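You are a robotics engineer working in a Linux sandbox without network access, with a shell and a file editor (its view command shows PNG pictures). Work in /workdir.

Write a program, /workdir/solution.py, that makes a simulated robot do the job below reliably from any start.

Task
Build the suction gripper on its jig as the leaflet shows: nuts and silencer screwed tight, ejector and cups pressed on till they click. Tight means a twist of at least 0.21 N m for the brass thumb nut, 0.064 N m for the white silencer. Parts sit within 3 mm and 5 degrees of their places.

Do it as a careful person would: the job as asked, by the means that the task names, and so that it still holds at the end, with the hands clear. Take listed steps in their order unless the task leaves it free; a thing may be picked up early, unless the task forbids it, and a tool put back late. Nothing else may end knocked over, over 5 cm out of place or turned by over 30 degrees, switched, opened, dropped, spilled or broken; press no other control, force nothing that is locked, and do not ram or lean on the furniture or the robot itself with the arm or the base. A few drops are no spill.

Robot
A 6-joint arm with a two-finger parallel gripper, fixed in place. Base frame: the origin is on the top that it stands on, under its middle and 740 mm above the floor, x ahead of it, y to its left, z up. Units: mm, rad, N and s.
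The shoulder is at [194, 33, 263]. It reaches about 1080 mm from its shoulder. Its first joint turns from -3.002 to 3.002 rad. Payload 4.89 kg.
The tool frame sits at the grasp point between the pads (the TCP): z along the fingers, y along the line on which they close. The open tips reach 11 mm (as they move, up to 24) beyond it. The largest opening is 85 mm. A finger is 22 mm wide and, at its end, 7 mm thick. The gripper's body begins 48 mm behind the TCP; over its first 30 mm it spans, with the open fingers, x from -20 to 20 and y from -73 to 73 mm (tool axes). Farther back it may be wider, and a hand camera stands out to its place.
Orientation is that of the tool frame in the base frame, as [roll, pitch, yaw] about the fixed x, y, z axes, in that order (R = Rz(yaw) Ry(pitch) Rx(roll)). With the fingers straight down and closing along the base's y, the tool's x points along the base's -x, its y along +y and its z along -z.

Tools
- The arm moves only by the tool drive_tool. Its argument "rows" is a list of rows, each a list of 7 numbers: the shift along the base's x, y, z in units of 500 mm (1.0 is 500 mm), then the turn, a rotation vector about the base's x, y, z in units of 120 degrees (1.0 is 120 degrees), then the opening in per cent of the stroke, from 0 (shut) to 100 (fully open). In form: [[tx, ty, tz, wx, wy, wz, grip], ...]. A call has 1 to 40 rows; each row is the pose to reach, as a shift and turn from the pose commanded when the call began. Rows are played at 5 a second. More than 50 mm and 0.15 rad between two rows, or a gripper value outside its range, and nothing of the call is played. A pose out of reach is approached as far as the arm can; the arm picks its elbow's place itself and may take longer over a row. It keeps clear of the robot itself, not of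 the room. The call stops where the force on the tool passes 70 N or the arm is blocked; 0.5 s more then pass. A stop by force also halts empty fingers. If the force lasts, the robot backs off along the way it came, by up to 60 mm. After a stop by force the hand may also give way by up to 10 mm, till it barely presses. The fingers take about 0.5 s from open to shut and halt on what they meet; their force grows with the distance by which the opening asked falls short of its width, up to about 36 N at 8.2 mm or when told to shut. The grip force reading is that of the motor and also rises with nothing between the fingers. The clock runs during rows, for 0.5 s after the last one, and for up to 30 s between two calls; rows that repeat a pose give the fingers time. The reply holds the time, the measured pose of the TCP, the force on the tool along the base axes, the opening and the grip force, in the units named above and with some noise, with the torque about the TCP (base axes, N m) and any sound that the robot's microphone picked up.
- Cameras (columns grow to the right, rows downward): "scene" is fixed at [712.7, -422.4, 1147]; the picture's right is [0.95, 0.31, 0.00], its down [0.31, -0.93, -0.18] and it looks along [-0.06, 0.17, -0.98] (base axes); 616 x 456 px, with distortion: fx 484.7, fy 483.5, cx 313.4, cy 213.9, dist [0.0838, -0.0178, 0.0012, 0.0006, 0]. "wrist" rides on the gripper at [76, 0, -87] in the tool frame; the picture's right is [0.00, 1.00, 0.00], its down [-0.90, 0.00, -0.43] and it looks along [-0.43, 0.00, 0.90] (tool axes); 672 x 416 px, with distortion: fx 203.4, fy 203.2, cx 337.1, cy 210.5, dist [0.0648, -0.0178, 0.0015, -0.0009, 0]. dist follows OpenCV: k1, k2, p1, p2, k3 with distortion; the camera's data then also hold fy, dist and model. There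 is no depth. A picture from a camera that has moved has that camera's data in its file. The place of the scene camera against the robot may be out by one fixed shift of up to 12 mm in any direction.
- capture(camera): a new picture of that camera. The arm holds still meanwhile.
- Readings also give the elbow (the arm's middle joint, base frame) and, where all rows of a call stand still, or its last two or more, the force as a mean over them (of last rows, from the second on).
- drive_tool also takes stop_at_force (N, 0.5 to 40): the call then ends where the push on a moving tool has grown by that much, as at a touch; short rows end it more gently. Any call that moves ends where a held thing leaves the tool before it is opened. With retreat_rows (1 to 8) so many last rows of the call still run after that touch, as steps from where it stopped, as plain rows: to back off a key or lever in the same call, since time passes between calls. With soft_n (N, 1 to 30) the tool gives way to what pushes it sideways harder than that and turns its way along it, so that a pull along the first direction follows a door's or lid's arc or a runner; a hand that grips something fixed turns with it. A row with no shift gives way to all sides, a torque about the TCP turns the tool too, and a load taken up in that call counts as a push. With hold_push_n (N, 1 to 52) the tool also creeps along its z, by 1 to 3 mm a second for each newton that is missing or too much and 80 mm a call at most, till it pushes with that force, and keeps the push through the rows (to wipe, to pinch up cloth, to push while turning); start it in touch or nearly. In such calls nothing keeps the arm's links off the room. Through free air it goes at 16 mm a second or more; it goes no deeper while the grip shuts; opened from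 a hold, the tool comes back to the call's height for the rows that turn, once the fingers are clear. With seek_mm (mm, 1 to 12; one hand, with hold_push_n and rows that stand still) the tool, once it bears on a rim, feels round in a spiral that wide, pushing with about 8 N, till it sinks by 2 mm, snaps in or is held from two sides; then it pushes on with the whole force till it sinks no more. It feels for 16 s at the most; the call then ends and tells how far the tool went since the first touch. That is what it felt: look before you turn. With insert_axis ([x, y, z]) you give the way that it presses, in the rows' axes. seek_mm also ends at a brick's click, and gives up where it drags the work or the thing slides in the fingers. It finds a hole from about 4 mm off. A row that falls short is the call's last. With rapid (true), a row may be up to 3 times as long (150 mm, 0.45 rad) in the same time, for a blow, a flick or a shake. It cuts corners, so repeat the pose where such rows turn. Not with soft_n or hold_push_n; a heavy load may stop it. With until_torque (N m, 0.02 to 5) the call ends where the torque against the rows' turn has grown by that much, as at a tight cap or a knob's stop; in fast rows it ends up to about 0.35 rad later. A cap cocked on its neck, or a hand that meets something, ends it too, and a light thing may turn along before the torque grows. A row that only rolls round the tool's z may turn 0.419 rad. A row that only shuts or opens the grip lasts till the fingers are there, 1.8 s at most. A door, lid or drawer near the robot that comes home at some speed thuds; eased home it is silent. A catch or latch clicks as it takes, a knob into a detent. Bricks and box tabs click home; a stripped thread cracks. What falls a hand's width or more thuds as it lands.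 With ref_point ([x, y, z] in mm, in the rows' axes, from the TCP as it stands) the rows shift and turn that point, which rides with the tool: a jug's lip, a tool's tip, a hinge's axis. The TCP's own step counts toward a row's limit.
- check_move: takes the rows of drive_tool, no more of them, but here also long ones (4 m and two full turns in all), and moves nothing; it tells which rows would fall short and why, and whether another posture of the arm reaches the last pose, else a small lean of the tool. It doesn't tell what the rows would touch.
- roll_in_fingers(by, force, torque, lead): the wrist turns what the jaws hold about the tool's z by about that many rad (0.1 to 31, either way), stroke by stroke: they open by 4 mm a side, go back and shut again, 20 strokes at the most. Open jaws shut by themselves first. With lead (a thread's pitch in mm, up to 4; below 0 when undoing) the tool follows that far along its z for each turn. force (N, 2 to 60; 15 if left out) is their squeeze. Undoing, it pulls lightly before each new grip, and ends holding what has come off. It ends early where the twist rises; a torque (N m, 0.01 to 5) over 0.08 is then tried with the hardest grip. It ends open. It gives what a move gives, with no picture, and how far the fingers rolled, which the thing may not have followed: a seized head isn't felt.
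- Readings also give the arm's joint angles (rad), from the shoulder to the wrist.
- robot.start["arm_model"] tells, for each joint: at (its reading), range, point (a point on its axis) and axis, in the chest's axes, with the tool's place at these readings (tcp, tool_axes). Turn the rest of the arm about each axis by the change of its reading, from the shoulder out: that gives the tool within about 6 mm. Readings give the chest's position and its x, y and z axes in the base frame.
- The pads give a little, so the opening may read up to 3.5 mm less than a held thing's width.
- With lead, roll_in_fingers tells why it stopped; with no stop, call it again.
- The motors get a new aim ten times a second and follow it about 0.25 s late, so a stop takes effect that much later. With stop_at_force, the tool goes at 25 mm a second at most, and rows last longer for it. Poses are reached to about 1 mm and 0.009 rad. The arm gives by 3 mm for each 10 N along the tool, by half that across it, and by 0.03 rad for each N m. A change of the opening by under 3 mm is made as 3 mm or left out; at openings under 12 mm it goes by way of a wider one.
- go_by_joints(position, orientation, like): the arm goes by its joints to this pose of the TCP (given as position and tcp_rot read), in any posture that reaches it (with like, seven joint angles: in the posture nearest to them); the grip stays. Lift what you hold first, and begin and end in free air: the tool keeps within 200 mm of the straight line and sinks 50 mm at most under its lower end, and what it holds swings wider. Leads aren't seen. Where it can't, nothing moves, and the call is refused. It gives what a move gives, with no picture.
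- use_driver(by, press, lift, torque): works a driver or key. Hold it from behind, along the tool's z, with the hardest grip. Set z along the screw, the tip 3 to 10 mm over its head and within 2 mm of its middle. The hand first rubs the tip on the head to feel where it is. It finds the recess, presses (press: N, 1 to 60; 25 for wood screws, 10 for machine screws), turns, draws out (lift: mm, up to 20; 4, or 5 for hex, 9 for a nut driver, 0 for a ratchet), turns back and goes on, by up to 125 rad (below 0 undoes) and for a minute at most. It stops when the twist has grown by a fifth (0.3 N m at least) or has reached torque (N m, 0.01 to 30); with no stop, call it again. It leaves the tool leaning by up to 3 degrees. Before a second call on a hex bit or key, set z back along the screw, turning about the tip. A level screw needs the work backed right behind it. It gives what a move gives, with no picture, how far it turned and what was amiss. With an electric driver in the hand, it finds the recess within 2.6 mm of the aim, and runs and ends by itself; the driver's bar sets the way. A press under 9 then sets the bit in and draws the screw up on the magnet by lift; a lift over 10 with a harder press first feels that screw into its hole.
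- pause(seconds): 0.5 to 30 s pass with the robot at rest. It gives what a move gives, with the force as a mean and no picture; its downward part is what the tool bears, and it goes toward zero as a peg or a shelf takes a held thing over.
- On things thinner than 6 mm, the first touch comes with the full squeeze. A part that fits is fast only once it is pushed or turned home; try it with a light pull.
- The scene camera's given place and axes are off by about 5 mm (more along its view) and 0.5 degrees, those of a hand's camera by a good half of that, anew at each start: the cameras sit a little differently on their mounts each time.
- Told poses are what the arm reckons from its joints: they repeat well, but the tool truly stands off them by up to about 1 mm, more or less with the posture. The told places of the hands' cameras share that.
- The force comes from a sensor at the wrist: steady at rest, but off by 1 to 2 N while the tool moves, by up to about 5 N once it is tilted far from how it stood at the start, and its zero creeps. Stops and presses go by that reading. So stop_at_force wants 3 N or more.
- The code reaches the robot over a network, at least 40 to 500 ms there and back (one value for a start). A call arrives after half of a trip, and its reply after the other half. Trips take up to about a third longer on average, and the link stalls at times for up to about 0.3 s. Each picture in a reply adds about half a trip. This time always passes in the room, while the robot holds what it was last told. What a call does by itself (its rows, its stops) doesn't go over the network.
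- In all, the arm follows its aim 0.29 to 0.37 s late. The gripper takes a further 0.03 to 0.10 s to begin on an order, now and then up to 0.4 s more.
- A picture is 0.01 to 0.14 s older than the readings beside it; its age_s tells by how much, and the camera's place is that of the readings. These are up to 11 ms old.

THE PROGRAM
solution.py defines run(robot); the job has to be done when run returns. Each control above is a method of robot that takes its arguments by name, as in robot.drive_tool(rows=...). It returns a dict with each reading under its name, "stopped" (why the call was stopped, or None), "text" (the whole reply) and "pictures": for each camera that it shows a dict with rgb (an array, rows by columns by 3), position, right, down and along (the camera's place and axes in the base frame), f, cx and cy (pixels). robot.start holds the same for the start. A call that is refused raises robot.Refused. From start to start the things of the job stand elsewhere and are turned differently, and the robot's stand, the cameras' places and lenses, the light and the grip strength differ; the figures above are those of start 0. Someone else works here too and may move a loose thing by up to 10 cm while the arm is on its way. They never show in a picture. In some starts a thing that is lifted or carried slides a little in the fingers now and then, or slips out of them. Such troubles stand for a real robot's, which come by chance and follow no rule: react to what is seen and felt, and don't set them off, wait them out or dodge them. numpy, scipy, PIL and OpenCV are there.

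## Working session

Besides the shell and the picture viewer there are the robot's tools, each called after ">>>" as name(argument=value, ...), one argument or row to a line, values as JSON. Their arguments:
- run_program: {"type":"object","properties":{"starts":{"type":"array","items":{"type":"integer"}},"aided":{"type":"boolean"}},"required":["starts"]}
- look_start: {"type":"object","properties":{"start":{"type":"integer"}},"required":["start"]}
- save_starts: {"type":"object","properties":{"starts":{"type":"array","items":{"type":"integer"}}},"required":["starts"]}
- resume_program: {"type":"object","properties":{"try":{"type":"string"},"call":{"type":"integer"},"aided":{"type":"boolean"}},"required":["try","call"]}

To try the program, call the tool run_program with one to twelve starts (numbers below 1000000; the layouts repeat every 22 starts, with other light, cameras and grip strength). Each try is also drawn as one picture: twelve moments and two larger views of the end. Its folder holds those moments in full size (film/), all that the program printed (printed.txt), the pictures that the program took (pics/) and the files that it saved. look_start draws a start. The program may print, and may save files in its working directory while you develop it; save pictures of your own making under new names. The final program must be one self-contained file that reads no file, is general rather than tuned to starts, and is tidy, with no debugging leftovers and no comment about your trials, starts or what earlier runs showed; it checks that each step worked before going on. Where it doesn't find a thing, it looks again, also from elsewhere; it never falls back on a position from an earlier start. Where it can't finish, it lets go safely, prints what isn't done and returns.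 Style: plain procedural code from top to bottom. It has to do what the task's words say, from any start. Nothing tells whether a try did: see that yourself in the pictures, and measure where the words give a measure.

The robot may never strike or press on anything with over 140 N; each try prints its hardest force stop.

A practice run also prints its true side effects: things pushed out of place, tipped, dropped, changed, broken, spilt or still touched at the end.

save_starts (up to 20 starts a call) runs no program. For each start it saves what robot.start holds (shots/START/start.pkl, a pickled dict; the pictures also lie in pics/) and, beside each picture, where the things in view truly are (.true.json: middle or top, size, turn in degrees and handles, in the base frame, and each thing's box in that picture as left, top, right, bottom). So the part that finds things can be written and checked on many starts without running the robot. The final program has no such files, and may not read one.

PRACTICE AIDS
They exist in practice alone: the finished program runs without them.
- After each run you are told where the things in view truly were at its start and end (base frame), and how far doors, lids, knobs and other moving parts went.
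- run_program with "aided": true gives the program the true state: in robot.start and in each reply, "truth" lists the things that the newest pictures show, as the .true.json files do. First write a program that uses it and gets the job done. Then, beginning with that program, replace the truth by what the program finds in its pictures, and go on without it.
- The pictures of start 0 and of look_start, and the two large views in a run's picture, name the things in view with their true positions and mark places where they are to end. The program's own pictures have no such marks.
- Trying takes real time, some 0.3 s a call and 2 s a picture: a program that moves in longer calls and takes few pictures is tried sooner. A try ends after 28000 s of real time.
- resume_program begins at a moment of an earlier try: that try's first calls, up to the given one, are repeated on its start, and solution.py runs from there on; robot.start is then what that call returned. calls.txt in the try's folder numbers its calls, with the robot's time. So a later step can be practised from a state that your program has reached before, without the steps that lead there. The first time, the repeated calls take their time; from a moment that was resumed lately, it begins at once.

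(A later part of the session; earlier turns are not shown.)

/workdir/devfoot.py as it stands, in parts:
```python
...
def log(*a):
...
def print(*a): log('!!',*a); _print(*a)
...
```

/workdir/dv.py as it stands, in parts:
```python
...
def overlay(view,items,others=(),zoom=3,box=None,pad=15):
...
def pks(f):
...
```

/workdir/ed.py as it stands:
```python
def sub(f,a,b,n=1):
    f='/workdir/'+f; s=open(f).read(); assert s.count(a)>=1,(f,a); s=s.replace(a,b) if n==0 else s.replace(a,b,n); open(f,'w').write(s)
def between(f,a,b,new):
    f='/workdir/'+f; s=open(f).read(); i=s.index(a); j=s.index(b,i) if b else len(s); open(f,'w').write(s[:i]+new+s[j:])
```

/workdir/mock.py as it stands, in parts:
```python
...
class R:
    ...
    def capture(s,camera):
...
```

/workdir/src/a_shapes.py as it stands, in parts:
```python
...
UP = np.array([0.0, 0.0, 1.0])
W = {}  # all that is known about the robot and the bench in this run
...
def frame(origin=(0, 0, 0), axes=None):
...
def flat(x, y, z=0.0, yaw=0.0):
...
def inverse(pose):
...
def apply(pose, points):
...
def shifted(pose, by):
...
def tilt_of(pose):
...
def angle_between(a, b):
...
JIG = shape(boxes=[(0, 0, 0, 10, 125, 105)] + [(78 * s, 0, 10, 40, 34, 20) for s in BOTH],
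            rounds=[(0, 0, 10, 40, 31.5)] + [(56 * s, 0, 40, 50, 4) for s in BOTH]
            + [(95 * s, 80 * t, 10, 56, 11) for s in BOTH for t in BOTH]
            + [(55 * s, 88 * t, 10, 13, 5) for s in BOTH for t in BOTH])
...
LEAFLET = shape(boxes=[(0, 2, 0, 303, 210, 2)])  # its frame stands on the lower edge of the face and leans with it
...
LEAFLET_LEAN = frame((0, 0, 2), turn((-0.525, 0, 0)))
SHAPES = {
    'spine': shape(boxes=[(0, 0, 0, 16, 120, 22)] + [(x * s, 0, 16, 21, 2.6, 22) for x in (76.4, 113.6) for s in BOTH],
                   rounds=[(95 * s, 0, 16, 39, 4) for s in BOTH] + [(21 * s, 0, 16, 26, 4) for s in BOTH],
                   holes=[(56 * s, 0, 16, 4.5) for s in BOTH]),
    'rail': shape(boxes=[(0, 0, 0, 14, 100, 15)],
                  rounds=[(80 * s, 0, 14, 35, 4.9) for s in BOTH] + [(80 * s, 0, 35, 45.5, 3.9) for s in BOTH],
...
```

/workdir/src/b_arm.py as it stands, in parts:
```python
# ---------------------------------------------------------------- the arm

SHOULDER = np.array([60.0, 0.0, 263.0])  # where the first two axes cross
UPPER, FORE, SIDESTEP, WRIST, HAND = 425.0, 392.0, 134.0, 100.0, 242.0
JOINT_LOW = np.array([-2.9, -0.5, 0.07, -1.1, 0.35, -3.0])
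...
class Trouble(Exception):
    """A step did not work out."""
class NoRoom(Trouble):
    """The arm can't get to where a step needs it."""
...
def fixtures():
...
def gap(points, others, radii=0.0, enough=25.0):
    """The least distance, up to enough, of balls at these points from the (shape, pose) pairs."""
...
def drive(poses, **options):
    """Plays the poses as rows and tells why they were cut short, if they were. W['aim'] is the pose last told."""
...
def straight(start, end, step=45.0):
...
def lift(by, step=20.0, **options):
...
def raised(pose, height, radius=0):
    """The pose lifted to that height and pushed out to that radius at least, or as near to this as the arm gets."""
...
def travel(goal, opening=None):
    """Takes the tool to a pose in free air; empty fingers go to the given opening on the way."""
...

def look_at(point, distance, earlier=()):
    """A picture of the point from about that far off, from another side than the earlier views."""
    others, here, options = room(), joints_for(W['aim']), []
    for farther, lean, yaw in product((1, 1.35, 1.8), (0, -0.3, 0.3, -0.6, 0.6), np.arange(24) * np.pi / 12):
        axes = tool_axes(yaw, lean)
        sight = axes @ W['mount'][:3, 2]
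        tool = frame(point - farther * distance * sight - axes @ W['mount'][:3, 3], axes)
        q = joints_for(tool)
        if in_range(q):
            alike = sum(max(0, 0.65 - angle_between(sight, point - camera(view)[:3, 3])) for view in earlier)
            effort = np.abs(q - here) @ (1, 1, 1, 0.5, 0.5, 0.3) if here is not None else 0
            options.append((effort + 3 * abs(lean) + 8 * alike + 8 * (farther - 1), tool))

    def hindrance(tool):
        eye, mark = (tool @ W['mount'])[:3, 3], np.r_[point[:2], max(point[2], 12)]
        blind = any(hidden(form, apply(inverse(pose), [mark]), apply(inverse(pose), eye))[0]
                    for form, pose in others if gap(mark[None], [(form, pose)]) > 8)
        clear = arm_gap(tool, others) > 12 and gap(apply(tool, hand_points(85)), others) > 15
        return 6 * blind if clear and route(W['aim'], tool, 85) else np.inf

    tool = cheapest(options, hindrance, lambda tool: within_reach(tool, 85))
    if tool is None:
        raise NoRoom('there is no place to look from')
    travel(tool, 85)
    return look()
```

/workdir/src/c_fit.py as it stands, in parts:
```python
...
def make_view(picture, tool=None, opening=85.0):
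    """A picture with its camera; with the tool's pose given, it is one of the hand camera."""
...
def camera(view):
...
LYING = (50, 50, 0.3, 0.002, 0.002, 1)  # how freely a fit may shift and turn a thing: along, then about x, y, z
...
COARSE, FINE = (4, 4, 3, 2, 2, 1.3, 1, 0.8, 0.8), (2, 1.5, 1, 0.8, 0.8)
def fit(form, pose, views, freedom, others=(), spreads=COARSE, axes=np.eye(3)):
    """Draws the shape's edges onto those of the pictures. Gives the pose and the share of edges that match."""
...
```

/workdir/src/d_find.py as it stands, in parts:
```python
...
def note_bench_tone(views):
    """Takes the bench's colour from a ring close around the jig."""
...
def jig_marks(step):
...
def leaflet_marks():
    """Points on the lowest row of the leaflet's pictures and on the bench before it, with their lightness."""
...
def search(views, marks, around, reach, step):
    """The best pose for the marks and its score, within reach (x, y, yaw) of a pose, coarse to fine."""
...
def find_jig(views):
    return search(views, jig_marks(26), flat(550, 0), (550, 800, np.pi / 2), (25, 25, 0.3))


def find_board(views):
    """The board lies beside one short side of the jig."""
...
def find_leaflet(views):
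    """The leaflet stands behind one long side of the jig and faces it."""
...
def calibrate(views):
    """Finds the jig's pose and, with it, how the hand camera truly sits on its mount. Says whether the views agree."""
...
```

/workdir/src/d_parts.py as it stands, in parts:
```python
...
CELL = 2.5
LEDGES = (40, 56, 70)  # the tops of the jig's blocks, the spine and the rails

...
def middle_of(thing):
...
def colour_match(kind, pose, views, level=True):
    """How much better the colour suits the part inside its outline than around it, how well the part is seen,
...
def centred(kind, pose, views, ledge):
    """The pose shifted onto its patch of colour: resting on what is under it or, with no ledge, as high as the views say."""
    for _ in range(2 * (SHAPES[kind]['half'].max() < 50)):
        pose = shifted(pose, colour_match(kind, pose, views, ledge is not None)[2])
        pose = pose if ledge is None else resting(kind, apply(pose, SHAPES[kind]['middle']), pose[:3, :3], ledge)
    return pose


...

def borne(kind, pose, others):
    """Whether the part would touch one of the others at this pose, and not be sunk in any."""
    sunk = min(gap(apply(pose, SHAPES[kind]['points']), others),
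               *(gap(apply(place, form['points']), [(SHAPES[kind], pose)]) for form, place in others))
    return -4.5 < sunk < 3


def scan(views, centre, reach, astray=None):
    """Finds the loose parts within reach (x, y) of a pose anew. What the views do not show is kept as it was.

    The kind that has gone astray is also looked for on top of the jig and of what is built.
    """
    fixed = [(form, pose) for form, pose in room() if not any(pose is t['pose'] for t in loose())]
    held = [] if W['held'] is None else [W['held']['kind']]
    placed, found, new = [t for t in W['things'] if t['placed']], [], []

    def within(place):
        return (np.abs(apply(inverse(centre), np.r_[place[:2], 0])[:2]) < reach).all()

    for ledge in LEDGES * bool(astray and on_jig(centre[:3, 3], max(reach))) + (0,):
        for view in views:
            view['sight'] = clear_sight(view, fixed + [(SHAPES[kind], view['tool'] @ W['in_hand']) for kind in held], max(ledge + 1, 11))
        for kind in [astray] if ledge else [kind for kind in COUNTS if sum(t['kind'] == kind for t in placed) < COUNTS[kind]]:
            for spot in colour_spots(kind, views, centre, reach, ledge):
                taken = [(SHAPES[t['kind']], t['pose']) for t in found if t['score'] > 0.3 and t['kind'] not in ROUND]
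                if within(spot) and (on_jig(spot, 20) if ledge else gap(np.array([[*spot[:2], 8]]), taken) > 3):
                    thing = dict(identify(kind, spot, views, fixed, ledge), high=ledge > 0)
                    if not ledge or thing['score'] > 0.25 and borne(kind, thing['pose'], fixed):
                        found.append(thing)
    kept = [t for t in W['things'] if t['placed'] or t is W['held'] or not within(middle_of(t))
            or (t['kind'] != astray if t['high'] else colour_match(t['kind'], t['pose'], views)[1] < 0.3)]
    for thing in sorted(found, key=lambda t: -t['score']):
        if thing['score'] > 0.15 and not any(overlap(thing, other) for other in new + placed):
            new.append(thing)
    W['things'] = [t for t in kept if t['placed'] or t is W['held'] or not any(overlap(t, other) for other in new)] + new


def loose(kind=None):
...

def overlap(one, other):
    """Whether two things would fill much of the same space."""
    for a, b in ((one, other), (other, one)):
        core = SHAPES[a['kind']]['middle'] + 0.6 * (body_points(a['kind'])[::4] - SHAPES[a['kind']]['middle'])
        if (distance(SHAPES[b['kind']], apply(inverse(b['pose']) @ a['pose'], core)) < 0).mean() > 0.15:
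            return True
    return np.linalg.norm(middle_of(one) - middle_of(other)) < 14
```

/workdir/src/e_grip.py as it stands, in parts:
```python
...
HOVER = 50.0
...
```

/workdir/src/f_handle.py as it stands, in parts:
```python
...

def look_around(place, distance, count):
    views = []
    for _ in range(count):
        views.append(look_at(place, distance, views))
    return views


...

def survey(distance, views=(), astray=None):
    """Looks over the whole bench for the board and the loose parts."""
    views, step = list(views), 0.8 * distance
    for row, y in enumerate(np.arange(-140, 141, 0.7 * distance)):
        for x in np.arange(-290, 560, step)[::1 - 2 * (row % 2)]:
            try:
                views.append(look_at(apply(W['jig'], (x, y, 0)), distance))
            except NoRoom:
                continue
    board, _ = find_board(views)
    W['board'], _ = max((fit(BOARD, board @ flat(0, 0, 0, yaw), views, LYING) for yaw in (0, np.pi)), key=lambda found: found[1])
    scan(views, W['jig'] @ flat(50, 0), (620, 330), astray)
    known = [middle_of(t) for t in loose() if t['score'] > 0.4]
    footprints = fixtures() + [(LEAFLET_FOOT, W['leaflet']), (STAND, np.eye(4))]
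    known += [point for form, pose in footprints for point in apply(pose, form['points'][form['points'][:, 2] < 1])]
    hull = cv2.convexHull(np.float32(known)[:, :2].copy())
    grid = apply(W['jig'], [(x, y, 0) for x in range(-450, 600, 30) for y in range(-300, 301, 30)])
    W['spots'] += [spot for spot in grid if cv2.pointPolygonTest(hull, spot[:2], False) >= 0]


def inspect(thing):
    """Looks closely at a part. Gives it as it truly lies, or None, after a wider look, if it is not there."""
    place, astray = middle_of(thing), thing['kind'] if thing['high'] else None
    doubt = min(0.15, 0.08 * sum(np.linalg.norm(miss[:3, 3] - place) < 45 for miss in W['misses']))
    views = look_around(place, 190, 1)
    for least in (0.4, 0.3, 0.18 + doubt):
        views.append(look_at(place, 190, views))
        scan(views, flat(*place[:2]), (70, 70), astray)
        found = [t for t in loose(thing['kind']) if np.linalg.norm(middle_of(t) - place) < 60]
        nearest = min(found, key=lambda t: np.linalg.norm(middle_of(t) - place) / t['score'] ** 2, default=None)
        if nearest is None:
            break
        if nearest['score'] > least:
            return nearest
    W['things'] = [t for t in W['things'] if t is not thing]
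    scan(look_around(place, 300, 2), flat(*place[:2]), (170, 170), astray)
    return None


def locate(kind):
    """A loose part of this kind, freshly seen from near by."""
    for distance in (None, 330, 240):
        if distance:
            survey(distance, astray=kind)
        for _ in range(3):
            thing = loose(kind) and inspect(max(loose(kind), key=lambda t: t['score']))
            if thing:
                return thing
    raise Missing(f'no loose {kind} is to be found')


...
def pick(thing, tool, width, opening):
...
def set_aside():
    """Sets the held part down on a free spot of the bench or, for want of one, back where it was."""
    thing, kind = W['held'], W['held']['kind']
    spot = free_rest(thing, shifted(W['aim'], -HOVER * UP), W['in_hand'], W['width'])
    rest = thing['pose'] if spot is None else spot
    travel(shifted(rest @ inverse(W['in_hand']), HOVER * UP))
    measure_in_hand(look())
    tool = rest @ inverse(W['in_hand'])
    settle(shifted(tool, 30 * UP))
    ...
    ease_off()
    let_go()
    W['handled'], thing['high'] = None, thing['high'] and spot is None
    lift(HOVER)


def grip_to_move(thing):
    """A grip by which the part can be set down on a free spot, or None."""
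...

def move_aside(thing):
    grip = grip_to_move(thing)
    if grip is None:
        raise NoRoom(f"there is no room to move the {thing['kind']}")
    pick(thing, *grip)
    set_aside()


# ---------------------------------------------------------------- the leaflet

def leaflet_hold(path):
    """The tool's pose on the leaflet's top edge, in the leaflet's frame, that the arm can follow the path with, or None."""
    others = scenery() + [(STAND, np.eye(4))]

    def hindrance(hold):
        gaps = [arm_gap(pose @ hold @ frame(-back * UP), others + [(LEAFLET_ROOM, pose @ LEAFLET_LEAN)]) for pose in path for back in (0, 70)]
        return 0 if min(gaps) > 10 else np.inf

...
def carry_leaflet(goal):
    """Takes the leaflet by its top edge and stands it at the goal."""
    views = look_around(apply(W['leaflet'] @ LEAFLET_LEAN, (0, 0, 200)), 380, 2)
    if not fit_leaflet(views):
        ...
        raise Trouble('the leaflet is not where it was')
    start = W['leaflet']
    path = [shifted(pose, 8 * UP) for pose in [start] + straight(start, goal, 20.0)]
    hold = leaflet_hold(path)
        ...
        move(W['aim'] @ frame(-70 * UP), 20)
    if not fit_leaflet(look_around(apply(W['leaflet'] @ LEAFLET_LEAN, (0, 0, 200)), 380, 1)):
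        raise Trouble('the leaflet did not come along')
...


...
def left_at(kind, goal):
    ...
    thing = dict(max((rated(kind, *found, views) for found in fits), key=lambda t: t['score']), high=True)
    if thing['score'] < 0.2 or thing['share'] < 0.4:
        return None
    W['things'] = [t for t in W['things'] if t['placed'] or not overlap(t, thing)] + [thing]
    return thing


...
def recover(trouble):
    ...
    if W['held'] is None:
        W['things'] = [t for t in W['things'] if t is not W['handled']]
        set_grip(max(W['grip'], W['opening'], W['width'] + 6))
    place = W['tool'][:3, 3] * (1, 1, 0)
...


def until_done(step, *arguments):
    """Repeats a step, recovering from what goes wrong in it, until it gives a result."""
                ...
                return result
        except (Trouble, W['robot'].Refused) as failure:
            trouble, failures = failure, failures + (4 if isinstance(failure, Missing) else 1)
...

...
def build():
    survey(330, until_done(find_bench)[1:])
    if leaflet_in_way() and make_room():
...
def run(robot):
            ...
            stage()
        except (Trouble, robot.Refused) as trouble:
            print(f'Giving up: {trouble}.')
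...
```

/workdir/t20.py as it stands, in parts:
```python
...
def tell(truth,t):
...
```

```bash
cd /workdir && cat > p1.py <<'E'
from ed import *
sub('src/b_arm.py','''def look_at(point, distance, earlier=()):
    """A picture of the point from about that far off, from another side than the earlier views."""''','''def look_at(point, distance, earlier=(), side=UP):
    """A picture of the point from about that far off, roughly from the given side but not as in the earlier views."""''')
sub('src/b_arm.py','''            options.append((effort + 3 * abs(lean) + 8 * alike + 8 * (farther - 1), tool))''','''            askew = max(0, angle_between(-sight, side) - 0.7)
            options.append((effort + 3 * abs(lean) + 8 * (alike + 2 * askew + farther - 1), tool))''')
sub('src/d_parts.py','LEDGES = (40, 56, 70)  # the tops of the jig\'s blocks, the spine and the rails','LEDGES = (40, 56, 70, 82)  # the tops of the jig\'s blocks, the spine, the rails and the ejector')
between('src/d_parts.py','def borne(','def scan(','''def clearance(kind, pose, others):
    """How far the part is from the others at this pose; below zero where it is sunk in one."""
    return min(gap(apply(pose, SHAPES[kind]['points']), others),
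               *(gap(apply(place, form['points']), [(SHAPES[kind], pose)]) for form, place in others))


def borne(kind, pose, others):
    return -4.5 < clearance(kind, pose, others) < 3


def still_there(thing, views):
    """Whether the views leave it open that the thing lies where it was last seen."""
    colour, seen, _ = colour_match(thing['kind'], thing['pose'], views)
    return seen < 0.3 or thing['score'] > 0.3 and colour > 0.35 * min(seen, 1)


''')
sub('src/d_parts.py','''                    if not ledge or thing['score'] > 0.25 and borne(kind, thing['pose'], fixed):
                        found.append(thing)''','''                    if ledge and (thing['score'] < 0.25 or not borne(kind, thing['pose'], fixed)):
                        continue
                    if thing['score'] > 0.35 or clearance(kind, thing['pose'], [(JIG, W['jig'])]) > -4.5:
                        found.append(thing)''')
sub('src/d_parts.py','''colour_match(t['kind'], t['pose'], views)[1] < 0.3)]''','''still_there(t, views))]''')
sub('src/d_parts.py','''    """Finds the loose parts within reach (x, y) of a pose anew. What the views do not show is kept as it was.
''','''    """Finds the loose parts within reach (x, y) of a pose anew and gives them. What the views do not show is kept as it was.
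''')
sub('src/d_parts.py','''for other in new)] + new
''','''for other in new)] + new
    return new
''')
between('src/f_handle.py','def look_around(','def survey(','''def look_around(place, distance, count, side=UP):
    views = []
    for _ in range(count):
        views.append(look_at(place, distance, views, side))
    return views


def spot_jig(views):
    W['tone'] = np.log(np.median([view['image'] for view in views], (0, 1, 2)) + 10)
    W['jig'], score = find_jig(views)
    return score > 0.5


def find_bench():
    """Finds the jig, the leaflet and the board, and with the jig the true seat of the hand camera."""
    scene = make_view(W['robot'].capture(camera='scene')['pictures']['scene'])
    travel(raised(W['aim'], 400), 85)
    if not spot_jig([scene]) and not spot_jig(look_around(AHEAD, 560, 3)):
        raise Trouble('the jig is not to be seen')
    note_bench_tone([scene])
    sightings = [find_leaflet([scene])]
    high = look_at(W['jig'][:3, 3], 540)
    note_bench_tone([high])
    W['jig'], _ = search([high], jig_marks(13), W['jig'], (40, 40, 0.2), (10, 10, 0.07))
    W['board'], _ = find_board([high])
    W['leaflet'], _ = max(sightings + [find_leaflet([high])], key=lambda found: found[1])
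    if (inverse(W['jig']) @ W['board'])[0, 3] < 0:
        W['jig'] = W['jig'] @ flat(0, 0, 0, np.pi)
    views = see_leaflet()[1] + look_around(apply(W['jig'], (0, 0, 35)), 230, 3)
    if not calibrate([high] + views[2:]):
        raise Trouble('the views of the jig do not agree')
    note_bench_tone(views[2:])
    fit_leaflet(views[:2])
    return views[2:]


def fit_leaflet(views):
    """Measures where the leaflet stands, at its last known place or near it. Says whether the views show it."""
    near, score = search(views, leaflet_marks(), W['leaflet'], (135, 135, 0.4), (15, 15, 0.1))
    face, share = max((fit(LEAFLET, start @ LEAFLET_LEAN, views, LYING, spreads=spreads) for start in (W['leaflet'], near)
                       for spreads in (COARSE, (8, 6) + COARSE)), key=lambda found: found[1])
    W['leaflet'] = face @ inverse(LEAFLET_LEAN) if share > 0.35 else near if score > 0.5 else W['leaflet']
    return share > 0.35


def see_leaflet():
    face = W['leaflet'] @ LEAFLET_LEAN
    views = look_around(apply(face, (0, 0, 160)), 400, 2, -face[:3, 1])
    return fit_leaflet(views), views


''')
sub('src/d_find.py',"flat(550, 0), (550, 800","frame(AHEAD), (550, 800")
sub('src/b_arm.py',"UPPER, FORE,","AHEAD = np.array([550.0, 0.0, 0.0])  # the middle of the arm's reach\nUPPER, FORE,")
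sub('src/f_handle.py','''    known = [middle_of(t) for t in loose() if t['score'] > 0.4]''','''    known = W['spots'] + [middle_of(t) for t in loose() if t['score'] > 0.4]''')
sub('src/f_handle.py',"W['spots'] += [spot for spot in grid if cv2.pointPolygonTest(hull, spot[:2], False) >= 0]","W['spots'] = [spot for spot in grid if cv2.pointPolygonTest(hull, spot[:2], True) > -1]")
between('src/f_handle.py','    views = look_around(place, 190, 1)','def locate(','''    views = look_around(place, 190, 1)
    for least in (0.4, 0.3, 0.18 + doubt):
        views.append(look_at(place, 190, views))
        forget(thing)
        found = [t for t in scan(views, flat(*place[:2]), (70, 70), astray)
                 if t['kind'] == thing['kind'] and np.linalg.norm(middle_of(t) - place) < 60]
        if not found:
            break
        thing = min(found, key=lambda t: np.linalg.norm(middle_of(t) - place) / t['score'] ** 2)
        if thing['score'] > least:
            return thing
    forget(thing)
    scan(look_around(place, 300, 2), flat(*place[:2]), (170, 170), astray)
    return None


''')
sub('src/d_parts.py','def overlap(','''def forget(thing):
    W['things'] = [t for t in W['things'] if t is not thing]


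def overlap(''')
sub('src/f_handle.py',"        W['things'] = [t for t in W['things'] if t is not W['handled']]\n","        forget(W['handled'])\n")
between('src/f_handle.py','def move_aside(','# ------','''def move_aside(thing):
    """Sets the part down in the open or, where the hand has no room for that, its nearest neighbour."""
    grip, kind = grip_to_move(thing), thing['kind']
    if grip is None:
        W['misses'].append(thing['pose'])
        apart = [(clearance(kind, thing['pose'], [(SHAPES[t['kind']], t['pose'])]), t) for t in loose() if t is not thing]
        others = (t for space, t in sorted(apart, key=lambda pair: pair[0]) if space < 60 and t['score'] > 0.3 and grip_to_move(t))
        thing = next(others, None)
        thing = thing and inspect(thing)
        grip = thing and grip_to_move(thing)
    if not grip:
        raise NoRoom(f'there is no room to move the {kind}')
    pick(thing, *grip)
    set_aside()


''')
sub('src/d_parts.py','''    return min(gap(apply(pose, SHAPES[kind]['points']), others),
               *(gap(apply(place, form['points']), [(SHAPES[kind], pose)]) for form, place in others))''','''    return min(gap(apply(pose, SHAPES[kind]['points']), others, enough=100.0),
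               *(gap(apply(place, form['points']), [(SHAPES[kind], pose)], enough=100.0) for form, place in others))''')
between('src/f_handle.py','''    views = look_around(apply(W['leaflet'] @ LEAFLET_LEAN, (0, 0, 200)), 380, 2)''',"    start = W['leaflet']",'''    if not see_leaflet()[0]:
        raise Trouble('the leaflet is not where it was')
''')
sub('src/f_handle.py',"    if not fit_leaflet(look_around(apply(W['leaflet'] @ LEAFLET_LEAN, (0, 0, 200)), 380, 1)):","    if not see_leaflet()[0]:")
sub('src/f_handle.py','''    if thing['score'] < 0.2 or thing['share'] < 0.4:
        return None''','''    if thing['score'] < 0.2 or thing['share'] < 0.4:
        scan(views, flat(*goal[:2, 3]), (70, 70), kind)
        return None''')
E
cp -r src src_old5; python3 p1.py; grep -n "def see_leaflet" -B2 -A8 src/f_handle.py
```

```text
46-
47-
48:def see_leaflet():
49-    face = W['leaflet'] @ LEAFLET_LEAN
50-    views = look_around(apply(face, (0, 0, 160)), 400, 2, -face[:3, 1])
51-    return fit_leaflet(views), views
52-
53-
54-def survey(distance, views=(), astray=None):
55-    """Looks over the whole bench for the board and the loose parts."""
56-    views, step = list(views), 0.8 * distance
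```

```bash
cd /workdir && cat > p2.py <<'E'
from ed import *
between('src/f_handle.py','def find_bench(','def fit_leaflet(','''def find_bench():
    """Finds the jig, the leaflet and the board, and with the jig the true seat of the hand camera. Gives the views of the jig."""
    views = [make_view(W['robot'].capture(camera='scene')['pictures']['scene'])]
    travel(raised(W['aim'], 400), 85)
    if not spot_jig(views):
        views = look_around(AHEAD, 560, 3)
        if not spot_jig(views):
            raise Trouble('the jig is not to be seen')
    note_bench_tone(views)
    sighting = find_leaflet(views)
    high = look_at(W['jig'][:3, 3], 540)
    note_bench_tone([high])
    W['jig'], _ = search([high], jig_marks(13), W['jig'], (40, 40, 0.2), (10, 10, 0.07))
    W['board'], _ = find_board([high])
    W['leaflet'], _ = max(sighting, find_leaflet([high]), key=lambda found: found[1])
    if (inverse(W['jig']) @ W['board'])[0, 3] < 0:
        W['jig'] = W['jig'] @ flat(0, 0, 0, np.pi)
    fronts = leaflet_views()
    fit_leaflet(fronts)
    views = look_around(apply(W['jig'], (0, 0, 35)), 230, 3)
    if not calibrate([high] + views):
        raise Trouble('the views of the jig do not agree')
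    note_bench_tone(views)
    fit_leaflet(fronts)
    return views


def leaflet_views():
    face = W['leaflet'] @ LEAFLET_LEAN
    return look_around(apply(face, (0, 0, 160)), 400, 2, -face[:3, 1])


''')
between('src/f_handle.py','def see_leaflet(','def survey(','')
sub('src/f_handle.py','see_leaflet()[0]','fit_leaflet(leaflet_views())',0)
sub('src/f_handle.py','until_done(find_bench)[1:]','until_done(find_bench)')
sub('src/f_handle.py','''    doubt = min(0.15, 0.08 * sum(np.linalg.norm(miss[:3, 3] - place) < 45 for miss in W['misses']))
''','')
sub('src/f_handle.py','0.18 + doubt)','0.18 + min(0.15, doubt(thing)))')
sub('src/f_handle.py','def inspect(','''def doubt(thing):
    """Grows with each try that has failed at the part's place."""
    return 0.08 * sum(np.linalg.norm(miss[:3, 3] - middle_of(thing)) < 45 for miss in W['misses'])


def inspect(''')
sub('src/f_handle.py',"inspect(max(loose(kind), key=lambda t: t['score']))","inspect(max(loose(kind), key=lambda t: t['score'] - doubt(t)))")
sub('src/f_handle.py',"except (Trouble, W['robot'].Refused) as failure:","except (Trouble, ValueError, W['robot'].Refused) as failure:")
sub('src/f_handle.py',"except (Trouble, robot.Refused) as trouble:","except (Trouble, ValueError, robot.Refused) as trouble:")
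E
python3 p2.py; grep -n "SABOTAGE E spine" -A120 runs/034_start107/log.txt | grep "capture\|scan\|pick \|let go" | cut -c1-150
```

```text
351-      #486 capture
354-      #492 capture
357-      #498 capture
358-  scan: sleeve[652 -41  11] T0 0.80=0.87*0.78  | sleeve[794 127  11] T0 0.77=0.88*0.72  | rail[417   5  22] T0 0.74=0.73*0.82  | rail[432  96  22]
361-      #504 capture
364-      #510 capture
368-      #516 capture
371-      #522 capture
372-  scan: 
375-      #528 capture
378-      #534 capture
379-  scan: sleeve[652 -41  11] T0 0.81=0.89*0.78  | rail[435  93  23] T0 0.61=0.73*0.58  | silencer[736  42  17] T0 0.57=0.80*0.52  | rail[429  -2  2
382-      #540 capture
385-      #546 capture
389-      #552 capture
392-      #558 capture
393-  scan: spine[615  94  33] T90 0.48=0.58*0.58 
394-  pick spine[615  94  33] T90 0.48=0.58*0.58  tool [614.  107.7  51.4] y-142.6 ax[-0.31 -0.24 -0.92] open 22
397-      #564 capture
407-      #574 capture
415-  let go spine [ 471.1 -140.1   18.5] y-52.3 ax[-0.57 -0.45  0.69] tool ax [-0.74 -0.08 -0.67]
420-      #590 capture
423-      #596 capture
427-      #602 capture
430-      #608 capture
431-  scan: 
434-      #614 capture
437-      #620 capture
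438-  scan: ejector[ 324 -105   13] T0 0.80=0.81*0.79  | rail[416   6  23] T0 0.75=0.82*0.68  | spine[ 442 -162   22] T90 0.47=0.49*0.74 
441-      #626 capture
444-      #632 capture
445-  scan: spine[ 441 -163   22] T90 0.25=0.59*0.20 
448-      #638 capture
449-  scan: silencer[ 501 -232   21] T170 0.18=0.41*0.29 
452-      #644 capture
455-      #650 capture
456-  scan: ejector[ 324 -104   13] T0 0.84=0.88*0.74  | rail[416   6  23] T0 0.83=0.84*0.77 
459-      #656 capture
462-      #662 capture
```

```bash
cd /workdir && cat > t46.py <<'E'
from t20 import *
ims=[]
for ns,place in (((552,558),(615,94,33)),((626,632),(442,-162,22))):
    V=[pks(f'runs/034_start107/v{n:04d}.pkl') for n in ns]; W['held']=None
    new=scan(V,flat(*place[:2]),(70,70)); t=[t for t in new if t['kind']=='spine'][0]; print(tell(None,t))
    fixed=fixtures()
    ims.append(np.hstack([overlay(v,[(SHAPES['spine'],t['pose'])],fixed,zoom=1.2,box=(0,0,672,416)) for v in V]))
cv2.imwrite('v/a.png',np.vstack(ims))
E
python3 t46.py
```

```text
FALSE spine[615  94  34] T90 0.40=0.58*0.62
FALSE spine[ 441 -163   22] T90 0.25=0.59*0.19
```

View /workdir/v/a.png

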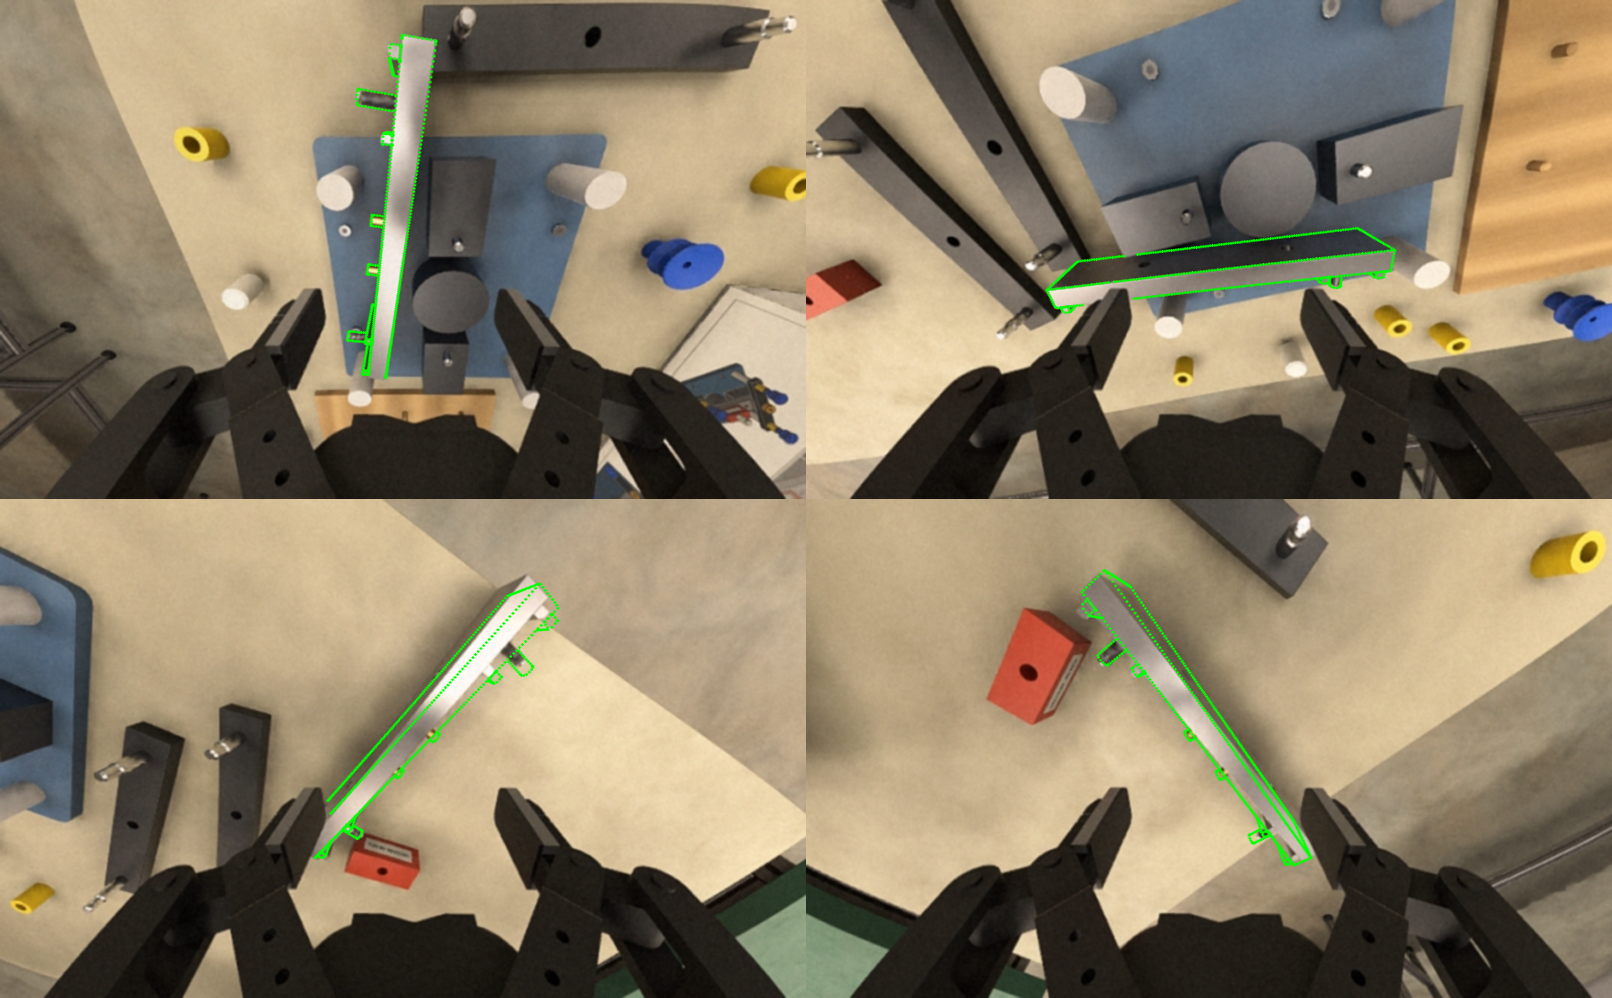

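```bash
cd /workdir && cat > p3.py <<'E'
from ed import *
sub('src/d_parts.py','''    for _ in range(2 * (SHAPES[kind]['half'].max() < 50)):
        pose = shifted(pose, colour_match(kind, pose, views, ledge is not None)[2])
''','''    long = SHAPES[kind]['half'][0] > 50
    for _ in range(0 if long and tilt_of(pose) < 0.5 else 2):
        pull = colour_match(kind, pose, views, ledge is not None)[2]
        pose = shifted(pose, pull - long * (pull @ pose[:3, 0]) * pose[:3, 0])
''')
sub('src/f_handle.py','''    W['handled'], thing['high'] = None, thing['high'] and spot is None
    lift(HOVER)''','''    W['handled'], thing['high'] = None, thing['high'] and spot is None
    back = W['aim'] @ frame(-40 * abs(W['aim'][2, 1]) * UP)  # a finger that lies under the part is drawn out first
    drive(straight(W['aim'], back, 10.0) + straight(back, shifted(back, HOVER * UP), 20.0))''')
E
python3 p3.py; python3 t46.py; cat bench.py | head -40; cat mall.sh; sed -n 1,80p mock.py
```

```text
FALSE spine[631 106  33] T90 0.33=0.55*0.49
FALSE spine[ 439 -164   22] T87 0.23=0.66*0.20
from t20 import *
import re,os
def cases(run):
    L=open(f'runs/{run}/log.txt').read().split('\n'); caps=[]; out=[]
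    for l in L:
        m=re.match(r'\s+#(\d+) capture',l)
        if m: caps.append(int(m[1]))
        elif l.startswith('  scan'):
            if len(caps)==2: out.append(tuple(caps))
            caps=[]
        elif not l.startswith('      #'): caps=[]
    return out
def one(run,ns):
    V=[pks(f'runs/{run}/v{n:04d}.pkl') for n in ns]
    A=np.zeros((3,3)); b=np.zeros(3)
    for v in V:
        c=camera(v); d=c[:3,2]; M=np.eye(3)-np.outer(d,d); A+=M; b+=M@c[:3,3]
    place=np.linalg.solve(A,b)
    T=[x for x in V[-1]['truth'] or [] if x['name'].split()[-1] in SHAPES and np.linalg.norm(np.array(x['centre'])[:2]-place[:2])<40 and x['centre'][2]<55]
    if not T or np.linalg.norm(camera(V[0])[:3,3]-place)>270: return None
    x=min(T,key=lambda x:np.linalg.norm(x['centre']-place)); kind=x['name'].split()[-1]
    W['things']=[t for t in W['things'] if t['placed'] or np.linalg.norm(middle_of(t)[:2]-place[:2])>70]
    t0=time.time(); scan(V,flat(*place[:2]),(70,70)); dt=time.time()-t0
    F=[t for t in loose(kind) if np.linalg.norm(middle_of(t)-x['centre'])<30]
    if not F: return f"{run} {ns} {kind} T{x['tilt']} MISSING",True,dt
    t=max(F,key=lambda t:t['score']); e=np.linalg.norm(middle_of(t)-x['centre']); dT=np.degrees(tilt_of(t['pose']))-x['tilt']
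    return f"{run} {ns} {kind} T{x['tilt']} err {e:.1f} dT {dT:.0f} {t['score']:.2f}={t['colour']:.2f}*{t['share']:.2f}",e>2.2 or abs(dT)>8 or t['score']<.33,dt
if __name__=='__main__':
    n=bad=0; tt=0
    for run in sys.argv[1:]:
        for ns in cases(run):
            r=one(run,ns)
            if r:
                n+=1; bad+=r[1]; tt+=r[2]
                if r[1] or os.environ.get('ALL'): print(r[0],flush=True)
    print(n,'cases',bad,'bad',round(tt),'s')
#!/bin/bash
# mock on all layouts
(OMP_NUM_THREADS=1 python3 mock.py 0 2 4 6 8 10 12 14 16 18 20 > mock_a.txt 2>&1 &) ; OMP_NUM_THREADS=1 python3 mock.py 1 3 5 7 9 11 13 15 17 19 21 > mock_b.txt 2>&1
while pgrep -f "mock.py 0 2" >/dev/null; do sleep 2; done
cat mock_a.txt mock_b.txt | sort -n | cut -c1-${1:-600}
from dv import *
import dv, os
G=dv.__dict__
JIGS={0:(600,-110),1:(500,-360),2:(650,-10),3:(500,-260),4:(550,-310),5:(550,-60),6:(537.4,99,45),7:(600,-160),8:(500,-260),9:(500,-360),10:(600,-60),11:(500,-360),12:(450,-310),13:(650,-110),14:(500,-360),15:(360.6,417.2,45),16:(450,-310),17:(550,-160),18:(550,-60),19:(608.1,169.7,45),20:(537.7,28,45),21:(600,40)}
rng=np.random.default_rng(int(os.environ.get("SEED",0)))
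class R:
    Refused=ZeroDivisionError
    def __init__(s,n):
        s.start=pickle.load(open(f'/workdir/shots/{n}/start.pkl','rb')); s.T=frame(s.start['position'],Rotation.from_euler('xyz',s.start['tcp_rot']).as_matrix()); s.aim=s.T
        s.m=inverse(s.T)@make_view(s.start['pictures']['wrist'])['told']
        j=JIGS[n]; s.jig=flat(j[0],j[1],0,np.radians(j[2]) if len(j)>2 else 0); s.board=s.jig@flat(305,-40.5); s.leaf=true_leaflet(n)
        if s.leaf is None: s.leaf=s.jig@flat(20,200)
        W.clear(); W.update(jig=s.jig,board=s.board); s.things=true_things(n); s.held=None; s.w=85.; s.calls=0; s.pics=0; s.rows=0; s.ev=[]; s.F=0; s.hit=set(); s.leafheld=None
        if os.environ.get('FLIP'):
            for kind in os.environ['FLIP'].split(','):
                t=[t for t in s.things if t['kind']==kind][0]; t['pose']=resting(kind,middle_of(t),t['pose'][:3,:3]@turn((np.pi/(2 if kind in('rail','spine') else 1),0,0)))
    def reply(s,stopped=None,**k):
        s.calls+=1
        return dict(position=s.T[:3,3].round(1).tolist(),tcp_rot=Rotation.from_matrix(s.T[:3,:3]).as_euler('xyz').round(3).tolist(),text='',stopped=stopped,grip_width=s.w,finger_force=30. if s.held or s.leafheld is not None else 0.,force=[0,0,0],**{'joint angles':[0]*7},**k)
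    def stop_height(s,p,force):
        k=s.held['kind']; sp=s.jig@flat(0,0,40)
        goals={'spine':[(0,0,0)],'rail':[(95*a,0,16) for a in BOTH],'nut':[(95*a,0,30) for a in BOTH],'ejector':[(0,0,16)],'silencer':[(0,0,34)],'sleeve':[(95*a,80*b,30) for a in BOTH for b in BOTH],'cup':[(95*a,80*b,52) for a in BOTH for b in BOTH]}[k]
        for g in apply(sp,goals):
            d=np.linalg.norm(g[:2]-p[:2,3])
            if d<6 and p[2,3]>g[2]-3 and tilt_of(p)<.1: return g[2]+(FITS[k][0] if d>0.8 and p[2,3]>g[2]+FITS[k][0]-1.6 or d>2 else 0 if force>20 else FITS[k][0]-FITS[k][1])
        return resting(k,apply(p,SHAPES[k]['middle']),p[:3,:3])[2,3]
    def drive_tool(s,rows,stop_at_force=None,**kw):
        assert 1<=len(rows)<=40; base=s.aim; prev=base; stopped=None; k={}
        for r in rows:
            s.rows+=1
            T=frame(base[:3,3]+500*np.array(r[:3]),turn(np.radians(120)*np.array(r[3:6]))@base[:3,:3]); d=inverse(prev)@T
            assert np.linalg.norm(d[:3,3])<=50 and np.linalg.norm(turn_of(d[:3,:3]))<=.15,(d,len(rows)); prev=T
            q=joints_for(T)
            if q is None or (q<(-2.96,-.6,.035,-1.15,0,-3.05)).any() or (q>(2.96,1.95,2.86,4.76,2.96,3.05)).any(): s.hit.add('range')
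            else:
                _,c,rad=arm_at(q)
                if gap(c,[(LEAFLET,s.leaf@LEAFLET_LEAN)],rad)<0: s.hit.add('arm-leaflet')
            if s.held:
                p=T@s.ih; h=s.stop_height(p,stop_at_force or 0) if T[2,3]<s.T[2,3]-.01 else -99
                if p[2,3]<h:
                    T=shifted(T,(h-p[2,3])*UP); stopped='force'
                    if (stop_at_force or 0)>20: k['heard']='snap'
                s.held['pose']=T@s.ih
            if s.leafheld is not None:
                s.leaf=T@s.leafheld
                if s.leaf[2,3]<-.5: T=shifted(T,-s.leaf[2,3]*UP); s.leaf=T@s.leafheld; stopped='force'
            s.T=s.aim=T; want=r[6]*.85
            if s.leafheld is not None:
                if want>10: s.leafheld=None; s.w=want; s.ev.append('leaflet->%s'%(inverse(s.jig)@s.leaf)[:2,3].round())
            elif s.held:
                if want>s.w+3: s.release(); s.w=want
            elif want<s.w-8 and (want==0 or abs(want-31)<.01) and len(rows)==3:
                t=min(s.things,key=lambda t:np.linalg.norm(middle_of(t)-apply(T,(0,0,15))))
                if T[2,3]>200: s.leafheld=inverse(T)@s.leaf; s.w=3.; continue
                s.held=t; s.ih=squared(t['kind'],inverse(T)@t['pose']); s.w=np.ptp(apply(s.ih,SHAPES[t['kind']]['points'])[:,1])-1 if t['kind'] in ROUND or abs(s.ih[1,2])<.5 else 2*GRIPS[t['kind']][1]
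                if t['kind']=='cup': s.w=26
                s.note=f"{t['kind']}({np.linalg.norm(middle_of(t)[:2]-(60,0)):.0f} T{np.degrees(tilt_of(t['pose'])):.0f} L{np.degrees(angle_between(T[:3,2],-UP)):.0f}"
            else: s.w=want
            if T[2,3]<200 and gap(apply(T,hand_shape(round(s.w))['points']),[(JIG,s.jig),(LEAFLET,s.leaf@LEAFLET_LEAN)]+[(SHAPES[t['kind']],t['pose']) for t in s.things if t is not s.held])<-1: s.hit.add(f'hand@{s.calls}')
            if stopped: break
        return s.reply(stopped,**k)
    def release(s):
        t=s.held; s.held=None; tl=tilt_of(t['pose'])
        if t['pose'][2,3]<35:
            s.ev.append(s.note+f"->T{np.degrees(tl):.0f} L{np.degrees(angle_between(s.T[:3,2],-UP)):.0f})")
            if 0.5<tl<2.1 and t['kind'] in ROUND:
                a=t['pose'][:3,2]; t['pose']=resting(t['kind'],middle_of(t),turn(swing(UP,a)*(0.94 if t['kind']=='cup' else 0.8 if t['kind']=='nut' and tl<1.28 else np.pi/2)/tl))
        else: t['fixed']=True
    def roll_in_fingers(s,by,lead,torque):
        if s.held: t=s.held; t['pose']=shifted(t['pose'],(FITS[t['kind']][1]-FITS[t['kind']][0])*UP); s.T=s.aim=shifted(s.T,(FITS[t['kind']][1]-FITS[t['kind']][0])*UP); s.release(); s.w+=10
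        return s.reply('the twist at the wrist rose to the torque asked for',**{'fingers rolled':19.})
    def check_move(s,rows):
        assert 1<=len(rows)<=40; s.checks=getattr(s,'checks',0)+1; return {'text':'every row is in reach'}
    def capture(s,camera):
        s.pics+=1; a=s.T@s.m
        return {'pictures':{camera:dict(s.start['pictures'][camera],**(dict(position=a[:3,3],right=a[:3,0],down=a[:3,1],along=a[:3,2]) if camera=='wrist' else {}))}}
def near(kind,pose):
    c=[t for t in rb.things if t['kind']==kind and np.linalg.norm(middle_of(t)-apply(pose,SHAPES[kind]['middle']))<9]; return c[0] if c else None
def m_fit(form,pose,views,freedom,others=(),spreads=0,axes=0):
    if form is BOARD: return rb.board,.7
```

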